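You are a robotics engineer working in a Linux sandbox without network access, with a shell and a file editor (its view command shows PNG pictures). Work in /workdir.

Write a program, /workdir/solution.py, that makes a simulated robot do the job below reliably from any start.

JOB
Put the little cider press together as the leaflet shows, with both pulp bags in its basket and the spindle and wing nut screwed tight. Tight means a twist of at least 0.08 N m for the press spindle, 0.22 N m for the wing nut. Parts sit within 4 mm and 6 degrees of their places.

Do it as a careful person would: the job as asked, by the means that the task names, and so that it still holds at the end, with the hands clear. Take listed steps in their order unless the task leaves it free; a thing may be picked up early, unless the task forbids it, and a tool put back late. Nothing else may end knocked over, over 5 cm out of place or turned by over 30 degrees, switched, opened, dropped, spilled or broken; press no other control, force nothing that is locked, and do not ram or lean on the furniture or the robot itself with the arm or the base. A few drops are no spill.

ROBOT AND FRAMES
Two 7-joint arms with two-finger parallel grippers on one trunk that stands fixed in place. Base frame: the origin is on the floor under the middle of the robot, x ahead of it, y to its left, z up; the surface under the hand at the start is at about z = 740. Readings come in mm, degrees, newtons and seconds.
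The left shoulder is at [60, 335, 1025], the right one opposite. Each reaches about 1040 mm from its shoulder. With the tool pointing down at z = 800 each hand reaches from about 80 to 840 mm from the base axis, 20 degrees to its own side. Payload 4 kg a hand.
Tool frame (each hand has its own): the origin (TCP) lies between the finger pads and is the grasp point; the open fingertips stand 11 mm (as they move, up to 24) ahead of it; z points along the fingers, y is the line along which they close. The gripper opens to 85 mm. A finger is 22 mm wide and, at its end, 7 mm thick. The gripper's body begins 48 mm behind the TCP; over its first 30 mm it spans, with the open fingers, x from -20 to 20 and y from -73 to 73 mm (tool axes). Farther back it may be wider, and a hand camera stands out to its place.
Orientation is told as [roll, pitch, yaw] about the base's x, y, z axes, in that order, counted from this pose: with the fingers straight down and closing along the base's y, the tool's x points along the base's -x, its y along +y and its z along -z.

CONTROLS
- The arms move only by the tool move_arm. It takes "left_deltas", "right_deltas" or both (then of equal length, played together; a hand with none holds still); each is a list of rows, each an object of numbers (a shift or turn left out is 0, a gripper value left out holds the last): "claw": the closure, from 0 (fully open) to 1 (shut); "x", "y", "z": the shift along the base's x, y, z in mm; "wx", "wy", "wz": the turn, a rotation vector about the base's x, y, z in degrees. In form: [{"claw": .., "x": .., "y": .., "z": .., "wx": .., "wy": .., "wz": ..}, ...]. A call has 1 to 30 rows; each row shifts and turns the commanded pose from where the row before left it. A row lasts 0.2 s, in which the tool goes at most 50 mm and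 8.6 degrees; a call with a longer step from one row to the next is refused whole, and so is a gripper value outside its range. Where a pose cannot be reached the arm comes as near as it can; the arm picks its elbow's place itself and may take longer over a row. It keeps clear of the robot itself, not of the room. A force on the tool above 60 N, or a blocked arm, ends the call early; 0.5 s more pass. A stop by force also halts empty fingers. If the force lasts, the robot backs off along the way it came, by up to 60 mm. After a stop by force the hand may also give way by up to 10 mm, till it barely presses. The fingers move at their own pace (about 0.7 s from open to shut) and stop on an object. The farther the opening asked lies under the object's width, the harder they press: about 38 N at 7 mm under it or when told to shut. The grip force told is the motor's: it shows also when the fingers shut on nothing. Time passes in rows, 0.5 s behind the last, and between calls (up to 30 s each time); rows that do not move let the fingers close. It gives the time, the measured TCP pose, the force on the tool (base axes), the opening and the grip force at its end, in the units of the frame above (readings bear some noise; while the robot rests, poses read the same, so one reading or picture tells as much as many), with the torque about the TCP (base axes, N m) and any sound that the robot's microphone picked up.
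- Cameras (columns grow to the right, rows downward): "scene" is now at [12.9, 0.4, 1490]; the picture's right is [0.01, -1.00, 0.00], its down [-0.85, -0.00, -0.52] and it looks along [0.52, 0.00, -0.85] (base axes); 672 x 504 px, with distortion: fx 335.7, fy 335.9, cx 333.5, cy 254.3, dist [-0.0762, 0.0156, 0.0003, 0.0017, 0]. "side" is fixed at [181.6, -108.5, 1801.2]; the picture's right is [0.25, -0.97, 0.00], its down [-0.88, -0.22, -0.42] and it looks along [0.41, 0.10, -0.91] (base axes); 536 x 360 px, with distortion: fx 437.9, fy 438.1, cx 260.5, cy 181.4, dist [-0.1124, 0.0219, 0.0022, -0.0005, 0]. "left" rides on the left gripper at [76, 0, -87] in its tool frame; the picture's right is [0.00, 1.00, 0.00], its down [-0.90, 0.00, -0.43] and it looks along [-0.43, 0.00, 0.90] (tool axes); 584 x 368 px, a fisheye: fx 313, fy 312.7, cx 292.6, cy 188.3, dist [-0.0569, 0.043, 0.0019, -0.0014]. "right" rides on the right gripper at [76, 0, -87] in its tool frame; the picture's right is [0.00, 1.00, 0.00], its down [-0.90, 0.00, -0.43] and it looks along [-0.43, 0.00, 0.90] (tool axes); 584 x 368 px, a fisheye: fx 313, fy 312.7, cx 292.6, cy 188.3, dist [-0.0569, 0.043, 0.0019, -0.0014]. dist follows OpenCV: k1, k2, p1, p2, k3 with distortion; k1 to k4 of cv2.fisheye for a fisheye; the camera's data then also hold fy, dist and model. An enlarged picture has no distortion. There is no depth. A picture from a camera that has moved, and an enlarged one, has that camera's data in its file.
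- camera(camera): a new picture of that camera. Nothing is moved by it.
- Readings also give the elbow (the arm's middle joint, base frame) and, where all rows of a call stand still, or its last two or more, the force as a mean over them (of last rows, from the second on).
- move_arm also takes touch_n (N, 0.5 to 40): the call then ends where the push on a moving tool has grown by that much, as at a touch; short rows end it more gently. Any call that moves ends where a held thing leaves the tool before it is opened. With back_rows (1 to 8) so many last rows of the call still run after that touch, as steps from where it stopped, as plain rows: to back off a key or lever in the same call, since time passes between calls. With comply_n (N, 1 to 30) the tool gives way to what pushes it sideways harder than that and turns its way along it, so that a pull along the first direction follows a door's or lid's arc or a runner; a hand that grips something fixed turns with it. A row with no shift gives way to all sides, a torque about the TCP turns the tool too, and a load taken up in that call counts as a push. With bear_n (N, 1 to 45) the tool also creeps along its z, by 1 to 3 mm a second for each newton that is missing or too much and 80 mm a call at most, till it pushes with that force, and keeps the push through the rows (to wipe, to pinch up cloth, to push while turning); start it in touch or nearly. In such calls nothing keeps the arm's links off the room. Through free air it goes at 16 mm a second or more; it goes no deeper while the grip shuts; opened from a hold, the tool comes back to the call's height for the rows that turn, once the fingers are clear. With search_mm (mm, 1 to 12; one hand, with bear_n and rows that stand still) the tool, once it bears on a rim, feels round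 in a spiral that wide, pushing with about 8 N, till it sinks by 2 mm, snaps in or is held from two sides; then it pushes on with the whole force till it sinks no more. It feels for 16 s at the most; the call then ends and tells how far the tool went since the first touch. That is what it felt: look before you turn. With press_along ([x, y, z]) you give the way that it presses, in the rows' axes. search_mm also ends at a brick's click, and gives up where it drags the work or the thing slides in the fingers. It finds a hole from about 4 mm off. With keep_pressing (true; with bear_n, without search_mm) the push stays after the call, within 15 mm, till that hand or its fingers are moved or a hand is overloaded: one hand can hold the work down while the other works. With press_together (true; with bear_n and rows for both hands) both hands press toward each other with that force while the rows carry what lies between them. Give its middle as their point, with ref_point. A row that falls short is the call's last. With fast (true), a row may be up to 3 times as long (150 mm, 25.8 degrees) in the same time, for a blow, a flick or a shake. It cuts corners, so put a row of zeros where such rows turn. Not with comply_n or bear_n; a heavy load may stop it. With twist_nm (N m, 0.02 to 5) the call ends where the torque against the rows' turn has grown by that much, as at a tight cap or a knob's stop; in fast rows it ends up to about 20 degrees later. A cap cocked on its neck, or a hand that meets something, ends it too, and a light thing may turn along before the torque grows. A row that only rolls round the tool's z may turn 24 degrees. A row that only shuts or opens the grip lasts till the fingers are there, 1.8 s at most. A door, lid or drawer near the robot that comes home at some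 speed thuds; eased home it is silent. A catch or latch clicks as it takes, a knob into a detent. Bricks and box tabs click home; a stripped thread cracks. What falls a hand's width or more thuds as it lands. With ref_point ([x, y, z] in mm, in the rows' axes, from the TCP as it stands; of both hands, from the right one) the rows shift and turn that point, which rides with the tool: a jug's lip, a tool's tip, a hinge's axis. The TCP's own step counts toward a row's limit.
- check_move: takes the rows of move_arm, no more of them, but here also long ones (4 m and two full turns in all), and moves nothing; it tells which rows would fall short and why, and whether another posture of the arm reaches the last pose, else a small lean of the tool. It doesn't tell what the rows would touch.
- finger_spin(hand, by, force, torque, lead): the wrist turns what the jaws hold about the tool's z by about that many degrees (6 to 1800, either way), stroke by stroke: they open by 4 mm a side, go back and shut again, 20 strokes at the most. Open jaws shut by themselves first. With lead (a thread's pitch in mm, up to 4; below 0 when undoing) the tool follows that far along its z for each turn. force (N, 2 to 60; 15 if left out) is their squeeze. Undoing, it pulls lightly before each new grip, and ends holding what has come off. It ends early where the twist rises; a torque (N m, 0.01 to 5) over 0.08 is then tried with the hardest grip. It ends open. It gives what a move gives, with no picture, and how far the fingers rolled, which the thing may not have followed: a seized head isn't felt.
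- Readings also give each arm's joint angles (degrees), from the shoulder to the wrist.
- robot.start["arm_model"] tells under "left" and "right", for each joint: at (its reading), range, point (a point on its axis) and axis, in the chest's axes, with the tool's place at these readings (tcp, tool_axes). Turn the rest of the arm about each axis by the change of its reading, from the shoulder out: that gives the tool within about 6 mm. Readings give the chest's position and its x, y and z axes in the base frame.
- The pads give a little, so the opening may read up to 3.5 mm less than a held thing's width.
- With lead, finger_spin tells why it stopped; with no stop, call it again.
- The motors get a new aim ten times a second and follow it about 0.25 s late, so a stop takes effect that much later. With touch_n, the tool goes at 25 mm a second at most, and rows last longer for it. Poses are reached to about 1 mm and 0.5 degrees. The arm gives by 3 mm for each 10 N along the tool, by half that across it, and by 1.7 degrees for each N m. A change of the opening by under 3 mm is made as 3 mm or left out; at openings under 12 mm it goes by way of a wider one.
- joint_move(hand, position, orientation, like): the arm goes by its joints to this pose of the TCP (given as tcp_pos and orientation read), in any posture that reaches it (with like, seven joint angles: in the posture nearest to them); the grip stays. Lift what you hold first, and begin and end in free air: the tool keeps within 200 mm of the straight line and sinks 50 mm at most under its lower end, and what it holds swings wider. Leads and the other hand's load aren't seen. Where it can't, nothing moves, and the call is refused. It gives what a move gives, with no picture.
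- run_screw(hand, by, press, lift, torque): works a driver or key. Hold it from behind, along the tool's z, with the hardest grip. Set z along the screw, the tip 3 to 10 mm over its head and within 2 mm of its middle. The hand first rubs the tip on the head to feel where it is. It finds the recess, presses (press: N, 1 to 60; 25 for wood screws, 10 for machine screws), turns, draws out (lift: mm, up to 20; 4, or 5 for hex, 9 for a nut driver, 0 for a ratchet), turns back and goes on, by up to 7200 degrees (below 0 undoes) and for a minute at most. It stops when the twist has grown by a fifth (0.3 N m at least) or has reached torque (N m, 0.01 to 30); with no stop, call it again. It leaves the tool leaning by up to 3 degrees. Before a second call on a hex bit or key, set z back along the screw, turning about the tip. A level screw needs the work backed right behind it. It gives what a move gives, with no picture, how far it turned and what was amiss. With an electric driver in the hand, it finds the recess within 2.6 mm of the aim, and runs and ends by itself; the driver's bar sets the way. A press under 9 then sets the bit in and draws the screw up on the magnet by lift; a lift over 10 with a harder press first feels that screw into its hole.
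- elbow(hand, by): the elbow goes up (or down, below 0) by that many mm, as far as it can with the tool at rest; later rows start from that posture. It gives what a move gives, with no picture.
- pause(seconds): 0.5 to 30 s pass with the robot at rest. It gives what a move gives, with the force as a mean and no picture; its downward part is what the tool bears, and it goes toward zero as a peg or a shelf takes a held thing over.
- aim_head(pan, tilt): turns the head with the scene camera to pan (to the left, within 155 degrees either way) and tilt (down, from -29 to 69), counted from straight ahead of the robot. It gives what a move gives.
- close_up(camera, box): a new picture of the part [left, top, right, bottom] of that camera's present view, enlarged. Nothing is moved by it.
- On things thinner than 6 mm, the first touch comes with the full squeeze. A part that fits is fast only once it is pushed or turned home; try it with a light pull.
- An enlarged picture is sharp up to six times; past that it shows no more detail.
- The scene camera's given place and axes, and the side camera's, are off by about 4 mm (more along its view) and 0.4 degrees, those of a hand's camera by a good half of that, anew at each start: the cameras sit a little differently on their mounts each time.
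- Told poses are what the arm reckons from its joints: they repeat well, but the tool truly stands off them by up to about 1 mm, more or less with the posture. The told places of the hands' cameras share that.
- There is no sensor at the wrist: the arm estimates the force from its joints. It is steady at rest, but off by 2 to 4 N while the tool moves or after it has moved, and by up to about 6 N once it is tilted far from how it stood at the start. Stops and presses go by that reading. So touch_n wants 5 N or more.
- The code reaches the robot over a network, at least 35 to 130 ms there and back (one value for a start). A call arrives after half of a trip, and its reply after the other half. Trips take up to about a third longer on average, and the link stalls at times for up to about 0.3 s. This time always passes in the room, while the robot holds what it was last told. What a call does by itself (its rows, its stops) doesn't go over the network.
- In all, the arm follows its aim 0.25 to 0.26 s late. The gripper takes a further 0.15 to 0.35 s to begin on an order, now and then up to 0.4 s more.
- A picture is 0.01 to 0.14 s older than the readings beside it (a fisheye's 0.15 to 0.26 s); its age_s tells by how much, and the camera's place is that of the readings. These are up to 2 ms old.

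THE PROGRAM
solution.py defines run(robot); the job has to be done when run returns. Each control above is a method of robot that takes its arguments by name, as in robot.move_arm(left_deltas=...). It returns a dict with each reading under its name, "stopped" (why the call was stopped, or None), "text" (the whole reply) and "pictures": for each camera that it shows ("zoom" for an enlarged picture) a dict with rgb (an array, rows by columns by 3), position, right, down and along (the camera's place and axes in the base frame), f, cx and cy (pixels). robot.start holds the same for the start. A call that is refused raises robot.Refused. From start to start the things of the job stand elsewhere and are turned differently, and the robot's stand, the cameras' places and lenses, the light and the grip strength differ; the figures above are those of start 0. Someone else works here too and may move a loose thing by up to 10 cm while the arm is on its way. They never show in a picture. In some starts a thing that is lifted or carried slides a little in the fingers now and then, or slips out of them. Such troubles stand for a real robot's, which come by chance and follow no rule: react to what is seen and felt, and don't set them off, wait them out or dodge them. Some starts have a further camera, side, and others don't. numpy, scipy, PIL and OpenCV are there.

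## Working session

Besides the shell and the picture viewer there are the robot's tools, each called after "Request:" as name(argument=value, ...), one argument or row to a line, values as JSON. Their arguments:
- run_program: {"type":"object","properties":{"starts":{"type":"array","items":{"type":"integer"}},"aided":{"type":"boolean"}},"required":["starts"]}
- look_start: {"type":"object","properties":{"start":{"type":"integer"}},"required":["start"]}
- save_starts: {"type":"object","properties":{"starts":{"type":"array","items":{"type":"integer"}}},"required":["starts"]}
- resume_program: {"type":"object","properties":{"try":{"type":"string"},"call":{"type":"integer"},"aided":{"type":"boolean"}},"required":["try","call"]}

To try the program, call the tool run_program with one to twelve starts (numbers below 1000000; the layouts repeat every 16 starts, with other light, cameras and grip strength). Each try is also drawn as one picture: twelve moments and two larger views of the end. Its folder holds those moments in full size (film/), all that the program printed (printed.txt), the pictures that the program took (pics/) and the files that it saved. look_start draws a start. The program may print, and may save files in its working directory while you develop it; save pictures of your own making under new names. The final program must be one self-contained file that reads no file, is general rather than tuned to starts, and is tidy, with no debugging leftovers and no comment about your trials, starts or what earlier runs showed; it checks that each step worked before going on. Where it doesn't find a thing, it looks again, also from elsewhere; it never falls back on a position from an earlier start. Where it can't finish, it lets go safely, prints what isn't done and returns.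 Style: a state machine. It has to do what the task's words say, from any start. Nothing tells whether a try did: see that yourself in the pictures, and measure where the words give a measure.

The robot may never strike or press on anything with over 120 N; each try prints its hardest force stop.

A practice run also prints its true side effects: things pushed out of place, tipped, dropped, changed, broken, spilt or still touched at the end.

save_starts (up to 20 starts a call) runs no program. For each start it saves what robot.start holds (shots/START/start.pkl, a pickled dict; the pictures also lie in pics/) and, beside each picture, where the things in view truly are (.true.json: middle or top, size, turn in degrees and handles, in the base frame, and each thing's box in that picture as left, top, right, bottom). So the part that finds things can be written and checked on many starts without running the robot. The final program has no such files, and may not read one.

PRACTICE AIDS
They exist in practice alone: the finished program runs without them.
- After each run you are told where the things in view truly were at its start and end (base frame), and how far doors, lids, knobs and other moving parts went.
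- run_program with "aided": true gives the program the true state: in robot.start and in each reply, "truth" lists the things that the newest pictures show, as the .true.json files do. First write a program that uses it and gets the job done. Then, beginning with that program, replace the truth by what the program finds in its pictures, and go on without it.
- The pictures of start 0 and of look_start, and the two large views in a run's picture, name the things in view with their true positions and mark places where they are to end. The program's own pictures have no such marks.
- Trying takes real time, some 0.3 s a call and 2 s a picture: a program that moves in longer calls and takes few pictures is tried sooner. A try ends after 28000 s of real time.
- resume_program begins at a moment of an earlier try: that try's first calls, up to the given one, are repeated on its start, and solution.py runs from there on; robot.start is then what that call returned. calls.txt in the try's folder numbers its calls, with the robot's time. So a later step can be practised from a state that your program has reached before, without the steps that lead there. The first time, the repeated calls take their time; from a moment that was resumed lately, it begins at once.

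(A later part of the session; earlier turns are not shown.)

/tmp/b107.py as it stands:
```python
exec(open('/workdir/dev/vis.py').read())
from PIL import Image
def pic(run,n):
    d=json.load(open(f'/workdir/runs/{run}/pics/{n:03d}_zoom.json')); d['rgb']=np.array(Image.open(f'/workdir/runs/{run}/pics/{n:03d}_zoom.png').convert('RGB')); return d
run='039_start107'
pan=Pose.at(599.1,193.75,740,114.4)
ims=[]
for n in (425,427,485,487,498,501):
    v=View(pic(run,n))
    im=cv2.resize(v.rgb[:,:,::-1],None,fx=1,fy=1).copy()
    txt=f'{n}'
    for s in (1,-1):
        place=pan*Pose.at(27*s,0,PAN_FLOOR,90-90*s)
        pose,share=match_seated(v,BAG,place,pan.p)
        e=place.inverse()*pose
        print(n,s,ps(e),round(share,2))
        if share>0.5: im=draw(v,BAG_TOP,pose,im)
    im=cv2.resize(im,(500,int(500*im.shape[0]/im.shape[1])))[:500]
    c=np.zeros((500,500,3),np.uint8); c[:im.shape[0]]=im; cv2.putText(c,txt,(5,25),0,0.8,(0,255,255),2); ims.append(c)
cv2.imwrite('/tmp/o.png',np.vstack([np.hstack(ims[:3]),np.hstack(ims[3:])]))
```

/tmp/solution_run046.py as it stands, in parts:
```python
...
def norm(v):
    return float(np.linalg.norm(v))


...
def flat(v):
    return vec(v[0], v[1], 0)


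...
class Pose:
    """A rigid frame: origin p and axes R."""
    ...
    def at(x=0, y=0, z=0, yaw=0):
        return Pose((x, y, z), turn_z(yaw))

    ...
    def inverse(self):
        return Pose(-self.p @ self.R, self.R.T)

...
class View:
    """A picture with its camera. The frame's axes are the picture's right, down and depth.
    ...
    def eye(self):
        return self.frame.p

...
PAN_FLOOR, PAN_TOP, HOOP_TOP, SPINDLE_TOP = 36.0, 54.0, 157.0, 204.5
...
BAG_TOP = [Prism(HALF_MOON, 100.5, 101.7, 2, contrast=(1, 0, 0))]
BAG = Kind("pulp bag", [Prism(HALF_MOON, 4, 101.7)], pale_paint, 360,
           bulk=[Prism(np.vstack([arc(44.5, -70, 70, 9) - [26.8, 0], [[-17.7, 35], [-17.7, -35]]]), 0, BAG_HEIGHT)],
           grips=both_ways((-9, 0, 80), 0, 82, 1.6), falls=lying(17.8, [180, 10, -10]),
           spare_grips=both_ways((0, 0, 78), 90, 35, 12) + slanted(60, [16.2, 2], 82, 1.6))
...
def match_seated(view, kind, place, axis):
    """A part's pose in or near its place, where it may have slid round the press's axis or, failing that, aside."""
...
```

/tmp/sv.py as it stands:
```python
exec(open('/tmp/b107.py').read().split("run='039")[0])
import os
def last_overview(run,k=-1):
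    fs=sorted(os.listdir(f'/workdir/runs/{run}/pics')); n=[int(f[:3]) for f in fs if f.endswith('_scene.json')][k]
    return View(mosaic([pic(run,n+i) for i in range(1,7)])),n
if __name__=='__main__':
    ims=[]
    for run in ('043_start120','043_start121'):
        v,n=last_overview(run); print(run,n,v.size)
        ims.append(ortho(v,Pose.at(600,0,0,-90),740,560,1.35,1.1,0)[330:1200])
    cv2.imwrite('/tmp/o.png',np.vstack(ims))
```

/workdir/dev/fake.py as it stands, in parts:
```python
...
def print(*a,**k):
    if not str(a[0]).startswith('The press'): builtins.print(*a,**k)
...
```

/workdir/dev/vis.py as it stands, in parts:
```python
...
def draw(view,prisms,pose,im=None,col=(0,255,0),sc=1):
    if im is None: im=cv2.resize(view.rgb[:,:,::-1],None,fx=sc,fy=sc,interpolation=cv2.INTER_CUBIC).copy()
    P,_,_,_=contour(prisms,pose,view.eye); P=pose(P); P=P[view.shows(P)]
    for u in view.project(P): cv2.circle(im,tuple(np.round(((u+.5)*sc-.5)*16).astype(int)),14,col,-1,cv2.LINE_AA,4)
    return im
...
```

```bash
cd /workdir && cat dev/judge.py; head -2 /tmp/r043.txt; cat > /tmp/r046.txt <<'E'
128|-172|563 -68 507 27 488 -48 521 -73 588 -34 482 -7 548 32 582 7|g 559 -15 12;o 511 -23 -172;k 532 1 8;g 510 -24 -171;o 559 -18 8;k 538 -41 8
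129|-92|563 148 462 150 494 221 536 220 565 190 463 192 491 120 533 118|g 514 142 -90;o 514 195 88;k 491 170 88;g 516 194 87;o 511 146 -94;k 535 168 88
130|83|594 86 621 52 662 47 695 73 599 127 632 153 674 148 700 115|g 649 125 84;o 651 123 83;k 669 97 84;g 642 76 -98;o 645 76 -97;k 626 102 83
131|165|542 57 443 82 490 144 506 35 552 98 454 123 465 46 531 134|g 474 96 165;o 474 96 165;k 492 67 -15;g 523 85 -15;o 522 83 -15;k 504 109 -15
132|-175|567 137 466 128 535 164 570 95 501 59 493 160 469 86 543 63|g 546 112 3;o 495 110 -175;k 520 91 -175;g 493 109 -174;o 544 115 5;k 516 133 5
133|-90|547 129 446 129 446 87 548 87 476 57 475 158 518 159 518 57|g 498 83 -89;o 497 82 -90;k 518 108 90;g 498 133 90;o 497 134 90;k 475 108 -90
134|95|641 187 540 178 543 136 644 145 576 109 566 211 609 214 617 113|g 587 188 96;o 596 137 -80;k 614 164 95;g 594 136 -86;o 590 188 97;k 571 161 95
135|2|692 107 620 135 661 136 693 65 622 33 590 104 592 62 664 35|g 617 84 -178;o 666 86 1;k 642 63 -179;g 667 85 3;o 617 84 -178;k 642 107 -178
136|-16|631 70 534 97 555 61 595 50 643 110 545 137 582 158 623 147|g 615 99 -13;o 564 112 165;k 595 126 -16;g 565 111 165;o 612 99 -15;k 584 84 164
137|-12|570 65 593 30 634 21 669 43 579 106 614 129 656 120 678 84|g 650 68 -12;o 647 69 -13;k 630 96 167;g 600 80 165;o 601 80 168;k 619 53 -13
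138|79|528 133 428 152 471 217 493 109 536 174 436 193 452 117 513 209|g 492 188 74;o 479 140 -101;k 504 159 78;g 476 138 -103;o 488 189 79;k 462 167 79
139|114|637 234 597 249 544 192 639 156 601 139 562 153 559 231 654 196|g 589 216 114;o 610 170 -66;k 618 203 114;g 612 170 -64;o 589 217 114;k 580 184 114
E
python3 dev/judge.py /tmp/r046.txt; ls runs/046_start128 runs/046_start128/film; tail -25 runs/046_start128/calls.txt | cut -c1-160; grep -A3 finger_spin runs/046_start128/calls.txt | head; cmp solution.py /tmp/solution_run046.py && echo same
```

```text
"""Reads lines: start | pan yaw | 8 stave xy | then (kind x y yaw)*"""
import sys, numpy as np
NOM = dict(g=(27.0, 0), o=(25.0, 0), k=(0, 21.5))
for line in open(sys.argv[1]):
    if not line.strip(): continue
    s, yaw, st, parts = line.split('|')
    yaw = float(yaw); axis = np.array(st.split(), float).reshape(-1, 2).mean(0)
    c, n = np.cos(np.radians(yaw)), np.sin(np.radians(yaw))
    out = []
    for p in parts.split(';'):
        k, x, y, a = p.split(); d = np.array([float(x), float(y)]) - axis
        u, v = d @ [c, n], d @ [-n, c]
        e = (abs(u) - NOM[k][0], v) if k != 'k' else (u, abs(v) - NOM[k][1])
        da = (float(a) - yaw + 90) % 180 - 90
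        flag = '!!' if np.hypot(*e) > 4 or abs(da) > 6 else '?' if np.hypot(*e) > 3.2 or abs(da) > 4.5 else ''
        out.append(f"{k}({e[0]:+.1f},{e[1]:+.1f},{da:+.0f}){flag}")
    print(s, ' '.join(out))
116|-175|567 137 465 128 534 164 570 95 502 60 493 161 469 87 543 63|g 543 112 6;g 493 109 -176;o 494 110 -176;o 542 113 5;k 520 91 -175;k 515 133 5
117|-89.7|548 129 446 129 446 87 547 87 476 57 475 159 518 159 518 57|g 498 83 -89;g 497 133 87;o 497 83 -90;o 497 134 90;k 519 108 90;k 476 108 -90
128 g(-2.3,-2.1,+4) o(-1.0,-0.8,+0) k(-0.1,+0.2,+0) g(-1.9,+0.0,+1) o(-0.8,+0.9,+0) k(-0.2,-0.8,+0)
129 g(+0.8,+1.6,+2) o(+0.1,-0.3,+0) k(+0.7,+0.9,+0) g(-2.8,+1.8,-1)? o(-1.1,-1.5,-2) k(+1.1,+0.2,+0)
130 g(-2.1,+1.2,+1) o(-1.8,-1.1,+0) k(-0.4,+0.6,+1) g(-2.4,+2.1,-1)? o(-0.8,-0.8,+0) k(-0.7,-0.3,+0)
131 g(-2.4,+0.3,+0) o(-0.4,+0.3,+0) k(-0.2,+2.1,+0) g(-1.5,-1.8,+0) o(+0.1,+0.4,+0) k(-1.0,-1.4,+0)
132 g(+0.9,+1.9,-2) o(-2.0,-0.5,+0) k(-0.2,-0.9,+0) g(-1.9,+0.3,+1) o(+1.2,-1.2,+0) k(+0.1,+0.1,+0)
133 g(-2.1,+1.2,+1) o(+0.9,+0.2,+0) k(-0.1,-0.2,+0) g(-1.9,+1.3,+0) o(+1.1,+0.3,+0) k(-0.1,+0.2,+0)
134 g(-0.3,+2.7,+1) o(-0.1,-1.8,+5)? k(+0.4,+0.6,+0) g(-1.3,+0.2,-1) o(+1.4,-0.3,+2) k(+1.2,-0.5,+0)
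135 g(-2.2,+0.2,+0) o(-0.7,+0.5,-1) k(-0.5,+0.1,-1) g(-1.8,-0.5,+1) o(-0.2,+0.2,+0) k(+1.0,+0.9,+0)
136 g(-0.2,+2.7,+3) o(+0.8,+1.2,+1) k(+0.1,+1.7,+0) g(-2.4,+0.5,+1) o(-1.1,+1.9,+1) k(+1.1,-1.3,+0)
137 g(-0.3,-1.2,+0) o(-1.4,-0.9,-1) k(+1.3,+0.5,-1) g(-2.3,+0.1,-3) o(-1.3,+0.3,+0) k(-0.5,+0.8,-1)
138 g(-0.6,-4.9,-5)!! o(-1.8,-1.3,+0) k(+0.2,+0.7,-1) g(-1.3,+1.2,-2) o(+1.6,-0.8,+0) k(+0.1,-1.0,+0)
139 g(-2.6,+0.2,+0) o(+1.1,-0.3,+0) k(+0.8,-0.5,+0) g(-0.1,-2.1,+2) o(+0.4,-0.2,+0) k(-1.1,-0.1,+0)
runs/046_start128:
calls.txt
film
film.png
pics
printed.txt
solution.py

runs/046_start128/film:
00_0s.png
01_49s.png
02_114s.png
03_193s.png
04_297s.png
05_439s.png
06_739s.png
07_882s.png
08_1056s.png
09_1235s.png
10_1508s.png
11_1717s.png
941 1674.6 s move_arm
942 1676.0 s move_arm
943 1681.4 s move_arm
944 1683.4 s move_arm
945 1685.6 s move_arm
946 1690.9 s move_arm
947 1691.0 s close_up
948 1692.2 s move_arm
949 1694.3 s move_arm
950 1695.7 s move_arm
951 1702.5 s move_arm
952 1706.3 s move_arm
953 1707.5 s move_arm
954 1710.0 s move_arm
955 1711.0 s move_arm
956 1711.0 s close_up
957 1715.9 s move_arm
958 1717.0 s aim_head
959 1717.0 s camera
960 1717.1 s close_up
961 1717.1 s close_up
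962 1717.2 s close_up
963 1717.2 s close_up
964 1717.3 s close_up
965 1717.3 s close_up
333 564.9 s finger_spin
334 623.0 s finger_spin
335 690.1 s finger_spin
336 693.0 s move_arm
337 694.0 s move_arm
338 694.0 s close_up
same
```

View /workdir/runs/046_start134/film.png

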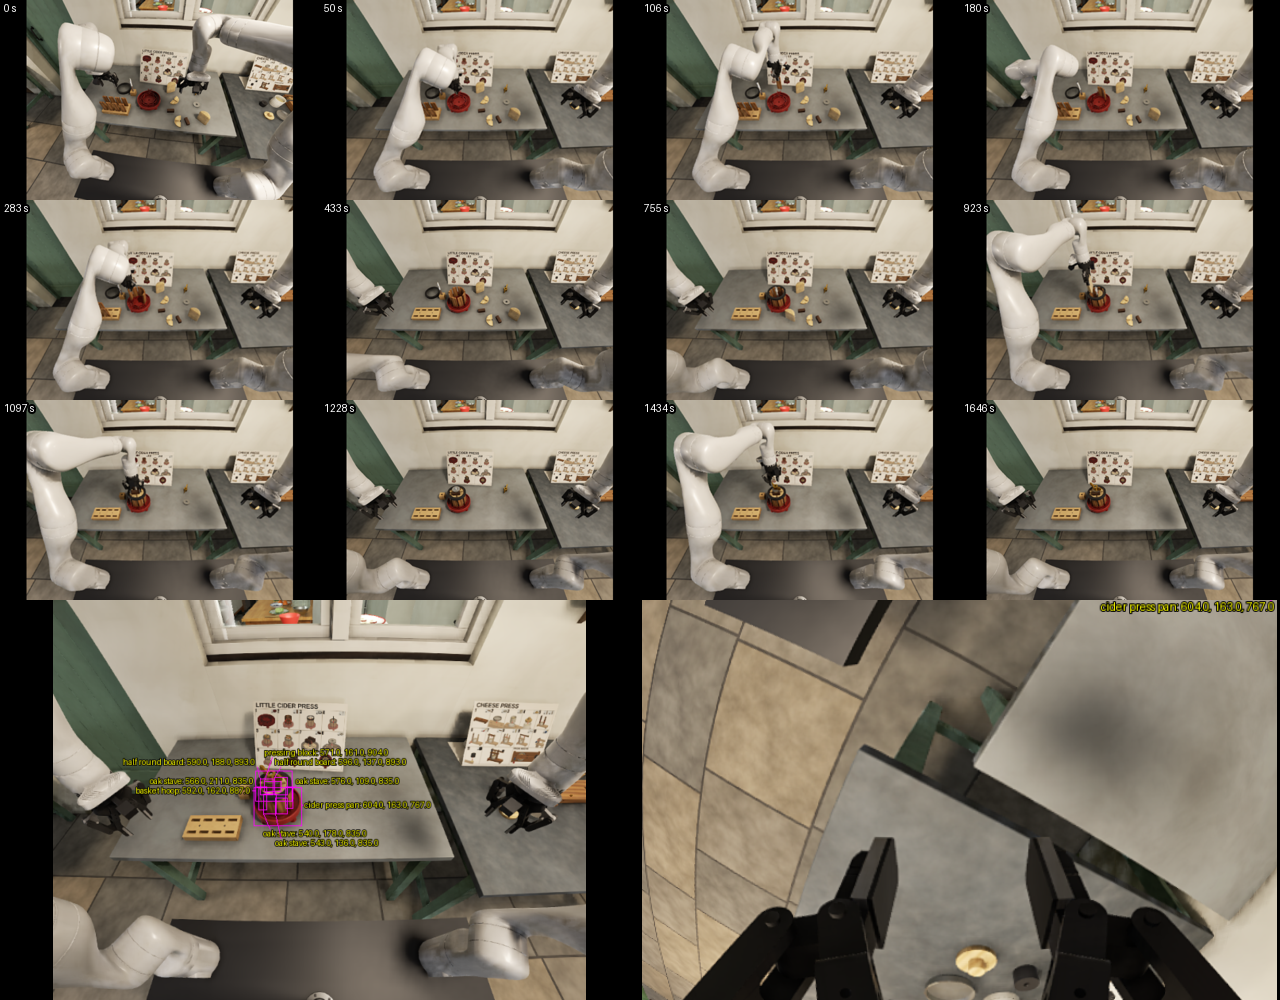

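```bash
cd /workdir && cat > /tmp/p9.py <<'E'
__name__='x'
exec(open('/tmp/sv.py').read())
run='046_start138'
pan=Pose.at(482.1,163,740,78.8)
fs=sorted(f for f in os.listdir(f'/workdir/runs/{run}/pics') if f.endswith('_zoom.json'))
sc=[int(f[:3]) for f in sorted(os.listdir(f'/workdir/runs/{run}/pics')) if f.endswith('_scene.json')]; print(sc)
ims=[]
for f in fs:
    n=int(f[:3])
    if not sc[4]+6<n<sc[6]: continue
    v=View(pic(run,n))
    if v.eye[2]>1400 or norm(flat(v.eye-pan.p))>250: continue
    im=v.rgb[:,:,::-1].copy(); out=[]
    for s in (1,-1):
        place=pan*Pose.at(27*s,0,PAN_FLOOR,90-90*s)
        pose,share=match_seated(v,BAG,place,pan.p); e=place.inverse()*pose
        out.append('%s %.2f'%(ps(e),share))
        if share>0.5: im=draw(v,BAG_TOP,pose,im)
    print(n,rnd(v.eye-pan.p,0),out)
    im=cv2.resize(im,(380,int(380*im.shape[0]/im.shape[1])))[:380]
    c=np.zeros((380,380,3),np.uint8); c[:im.shape[0]]=im; cv2.putText(c,str(n),(5,25),0,0.8,(0,255,255),2); ims.append(c)
while len(ims)%5: ims.append(ims[0]*0)
cv2.imwrite('/tmp/o.png',np.vstack([np.hstack(ims[i:i+5]) for i in range(0,len(ims),5)]))
E
timeout 300 python3 /tmp/p9.py
```

```text
[0, 5, 301, 337, 387, 519, 606, 663, 723, 887]
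409 [9.0, 40.0, 350.0] ['(0.9 -3.1 -0.1 yaw 2.1 tilt 0.1) 0.37', '(-2.7 6.4 -1.1 yaw 18.3 tilt 0.1) 0.31']
411 [11.0, 40.0, 365.0] ['(0.4 -3.4 -0.1 yaw 2.0 tilt 0.2) 0.28', '(-1.4 -3.9 0.1 yaw -4.0 tilt 0.1) 0.25']
412 [11.0, 40.0, 365.0] ['(-0.3 2.1 0.1 yaw 3.8 tilt 0.1) 0.38', '(-1.2 -0.1 0.2 yaw 10.1 tilt 0.1) 0.29']
428 [13.0, 56.0, 334.0] ['(-2.7 2.7 -0.5 yaw 6.4 tilt 0.1) 0.48', '(-0.6 -0.0 -0.9 yaw 2.8 tilt 0.4) 0.64']
430 [106.0, -48.0, 323.0] ['(-2.9 12.5 0.3 yaw 23.5 tilt 0.2) 0.33', '(-2.6 1.9 0.5 yaw -0.0 tilt 0.9) 0.65']
447 [22.0, 106.0, 350.0] ['(0.8 -6.7 0.2 yaw -20.1 tilt 0.1) 0.38', '(0.2 1.4 0.1 yaw -5.1 tilt 0.0) 0.18']
449 [24.0, 106.0, 365.0] ['(-0.2 0.7 0.3 yaw -1.4 tilt 0.3) 0.33', '(-2.7 -1.2 -0.2 yaw 0.0 tilt 0.1) 0.17']
450 [24.0, 106.0, 365.0] ['(-1.1 -5.1 0.8 yaw -11.4 tilt 0.4) 0.33', '(-1.9 -5.5 0.1 yaw -4.1 tilt 0.1) 0.15']
465 [20.0, 91.0, 335.0] ['(-0.8 -4.4 -0.2 yaw -11.1 tilt 0.3) 0.64', '(1.9 -1.5 0.1 yaw -2.6 tilt 0.1) 0.56']
467 [117.0, 5.0, 320.0] ['(0.3 -1.0 -0.4 yaw -2.1 tilt 0.7) 0.53', '(-5.0 7.0 -0.0 yaw 11.6 tilt 0.5) 0.70']
481 [115.0, 26.0, 320.0] ['(0.4 -8.3 -0.6 yaw -13.5 tilt 0.6) 0.62', '(-6.3 11.4 -0.6 yaw 17.6 tilt 0.5) 0.56']
483 [116.0, 4.0, 322.0] ['(0.5 -7.5 -0.9 yaw -12.1 tilt 0.5) 0.61', '(-3.7 6.7 -0.8 yaw 7.1 tilt 0.6) 0.49']
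495 [114.0, 26.0, 315.0] ['(-0.1 -7.9 -0.4 yaw -11.8 tilt 0.3) 0.54', '(-2.0 -1.1 -0.1 yaw -0.4 tilt 0.2) 0.48']
497 [116.0, 5.0, 324.0] ['(-0.3 -6.7 -0.8 yaw -10.3 tilt 0.5) 0.56', '(-1.9 2.9 -0.9 yaw -0.9 tilt 0.5) 0.51']
510 [116.0, 26.0, 315.0] ['(-1.4 -8.1 -0.8 yaw -11.2 tilt 0.8) 0.60', '(-1.6 11.4 -0.3 yaw 28.4 tilt 0.1) 0.51']
512 [117.0, 4.0, 324.0] ['(1.0 -7.2 -0.8 yaw -4.9 tilt 0.3) 0.73', '(-4.0 8.4 -0.8 yaw 9.2 tilt 0.7) 0.50']
514 [116.0, 6.0, 358.0] ['(-1.0 -7.2 0.1 yaw -10.7 tilt 0.1) 0.51', '(-5.0 8.4 -0.4 yaw 11.1 tilt 0.3) 0.67']
516 [105.0, -47.0, 322.0] ['(-2.3 -10.3 -0.4 yaw -15.3 tilt 0.7) 0.56', '(-2.7 1.1 0.8 yaw -2.5 tilt 0.9) 0.63']
538 [-22.0, -121.0, 296.0] ['(-0.4 -1.5 -0.1 yaw 9.9 tilt 0.2) 0.20', '(1.1 -6.1 0.2 yaw -13.5 tilt 0.1) 0.31']
540 [-24.0, -120.0, 312.0] ['(-1.5 4.0 -0.1 yaw 0.3 tilt 0.3) 0.27', '(-4.2 13.0 0.3 yaw 19.0 tilt 0.2) 0.32']
541 [-24.0, -120.0, 312.0] ['(-1.1 4.0 -0.0 yaw 0.5 tilt 0.3) 0.30', '(-0.6 1.7 -0.1 yaw 0.4 tilt 0.2) 0.38']
552 [-18.0, -105.0, 320.0] ['(0.2 1.4 0.1 yaw 1.1 tilt 0.2) 0.35', '(-2.8 12.8 0.4 yaw 19.9 tilt 0.3) 0.35']
589 [-3.0, -29.0, 296.0] ['(0.3 -2.9 0.6 yaw -1.5 tilt 0.2) 0.41', '(-4.6 -12.2 0.0 yaw -20.6 tilt 0.1) 0.35']
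591 [-6.0, -28.0, 312.0] ['(-0.3 -4.3 0.4 yaw -1.6 tilt 0.2) 0.52', '(-4.4 -12.3 -0.1 yaw -21.3 tilt 0.1) 0.35']
592 [-6.0, -28.0, 312.0] ['(-0.6 -6.5 -0.2 yaw -5.2 tilt 0.0) 0.46', '(0.8 1.1 0.5 yaw -0.6 tilt 0.1) 0.29']
603 [-6.0, -43.0, 319.0] ['(-3.1 1.7 0.0 yaw 0.8 tilt 0.2) 0.32', '(-3.9 -11.3 0.3 yaw -20.9 tilt 0.1) 0.38']
```

View /tmp/o.png

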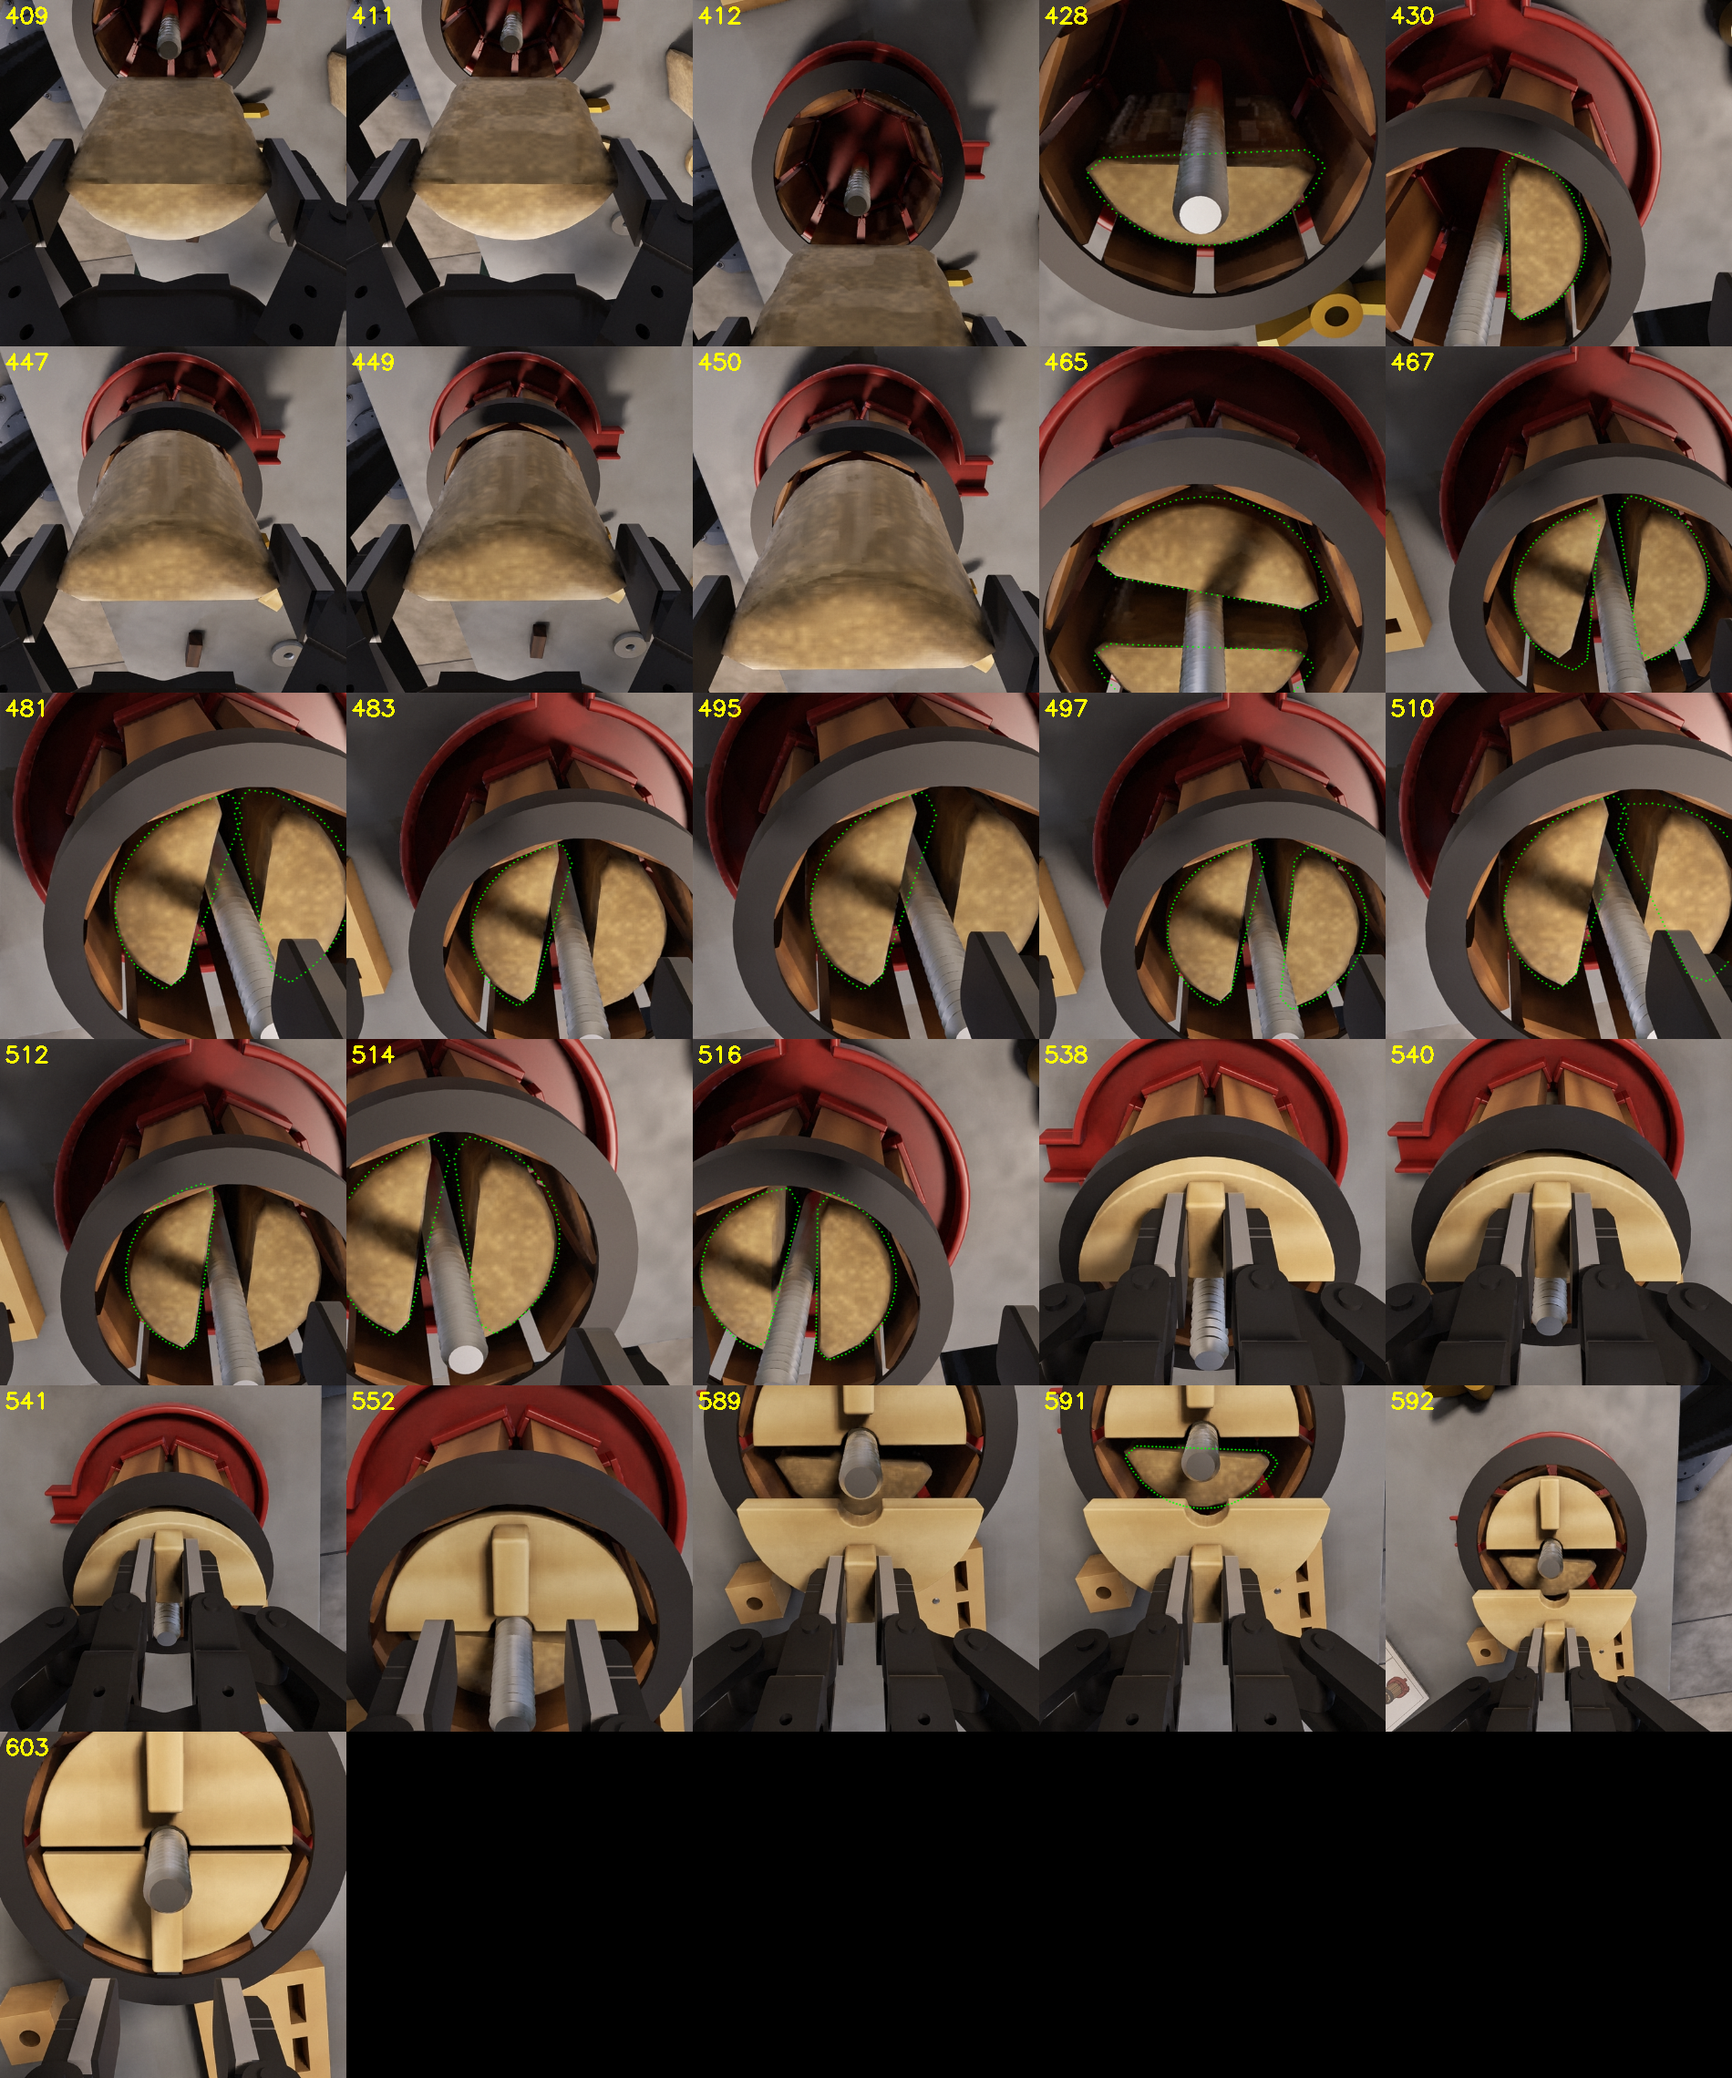

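```bash
cd /workdir && grep -n "def tr(" -A12 dev/dbg.py; grep -n "RESUME" -B1 -A10 dev/wrap.py | tail -30; python3 - <<'E'
import os
run='runs/046_start138'
calls=[l.split() for l in open(run+'/calls.txt') if l[0].isdigit()]
pc=[c for c in calls if c[3] in('close_up','camera')]
ps=[f for f in sorted(os.listdir(run+'/pics')) if f.endswith('.json') and not f.startswith('000')]
print(len(pc),len(ps))
for c,p in zip(pc,ps):
    if int(p[:3])<55 or 440<int(p[:3])<470: print(c,p)
E
```

```text
22:def tr(link,name,near):
23-    t=[t for t in link.readings.get('truth',[]) if name in t['name']]
24-    if not t: return None
25-    t=min(t,key=lambda t:np.linalg.norm(np.array(t['centre'])-near)); return t['centre'],t['yaw'],t['tilt']
26-def extra(link): return [l for l in link.readings['text'].split('\n') if not l.startswith(('left_','right_','chest','head','t:','left joints','right joints'))]
27-def watchdog(cpu_seconds=60):
28-    """Ends a practice run whose program computes that long without calling the robot."""
29-    import threading,time,os,sys,traceback
30-    main=threading.get_ident(); state={'t':time.process_time()}
31-    def loop():
32-        while True:
33-            time.sleep(5)
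34-            if time.process_time()-state['t']>cpu_seconds:
121-    Job.lower=lower
122:MAXTR=99; LIMIT_S=5400; STOP_AT=(None,None); RESUME=None
123-def run(robot):
124-    instrument()
125:    if RESUME:
126-        st=dict(robot.start); st.update(robot.pause(seconds=0.5)); pics={}
127-        for c in ('left','right'): pics.update(robot.camera(camera=c)['pictures'])
128:        st['pictures']=pics; _n['calls']=RESUME[0]+3
129-        class RB:
130-            start=st; Refused=robot.Refused
131-            def __getattr__(s,n): return getattr(robot,n)
132:        fresh=Job(RB()); state,job=_load(_b64.b64decode(RESUME[1]),fresh.link)
133-        for o,f in [(job,fresh),(job.bench,fresh.bench)]+list(zip(job.arms,fresh.arms)):
134-            for k,v in f.__dict__.items(): o.__dict__.setdefault(k,v)
135-        if state is not State.SURVEY: job.bench.overview=job.overview()
136-        job.run(state)
137-    else: job=Job(robot); job.run()
138-    print('pan',job.bench.pan and ps(job.bench.pan.pose),'calls',_n['calls'],'t',job.link.readings['t'],'real %.0f'%(_time.time()-_n['t0']))
190 190
['4', '7.4', 's', 'camera'] 005_scene.json
['5', '7.5', 's', 'close_up'] 006_zoom.json
['6', '7.5', 's', 'close_up'] 007_zoom.json
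['7', '7.6', 's', 'close_up'] 008_zoom.json
['8', '7.7', 's', 'close_up'] 009_zoom.json
['9', '7.8', 's', 'close_up'] 010_zoom.json
['10', '7.9', 's', 'close_up'] 011_zoom.json
['12', '17.6', 's', 'close_up'] 014_zoom.json
['15', '21.6', 's', 'close_up'] 017_zoom.json
['18', '25.5', 's', 'close_up'] 021_zoom.json
['21', '29.5', 's', 'close_up'] 025_zoom.json
['24', '33.6', 's', 'close_up'] 028_zoom.json
['34', '58.6', 's', 'close_up'] 043_zoom.json
['36', '61.6', 's', 'close_up'] 045_zoom.json
['38', '65.0', 's', 'close_up'] 048_zoom.json
['42', '78.6', 's', 'close_up'] 054_zoom.json
['399', '768.3', 's', 'close_up'] 447_zoom.json
['401', '769.4', 's', 'close_up'] 449_zoom.json
['402', '770.6', 's', 'close_up'] 450_zoom.json
['417', '791.6', 's', 'close_up'] 465_zoom.json
['419', '795.1', 's', 'close_up'] 467_zoom.json
```

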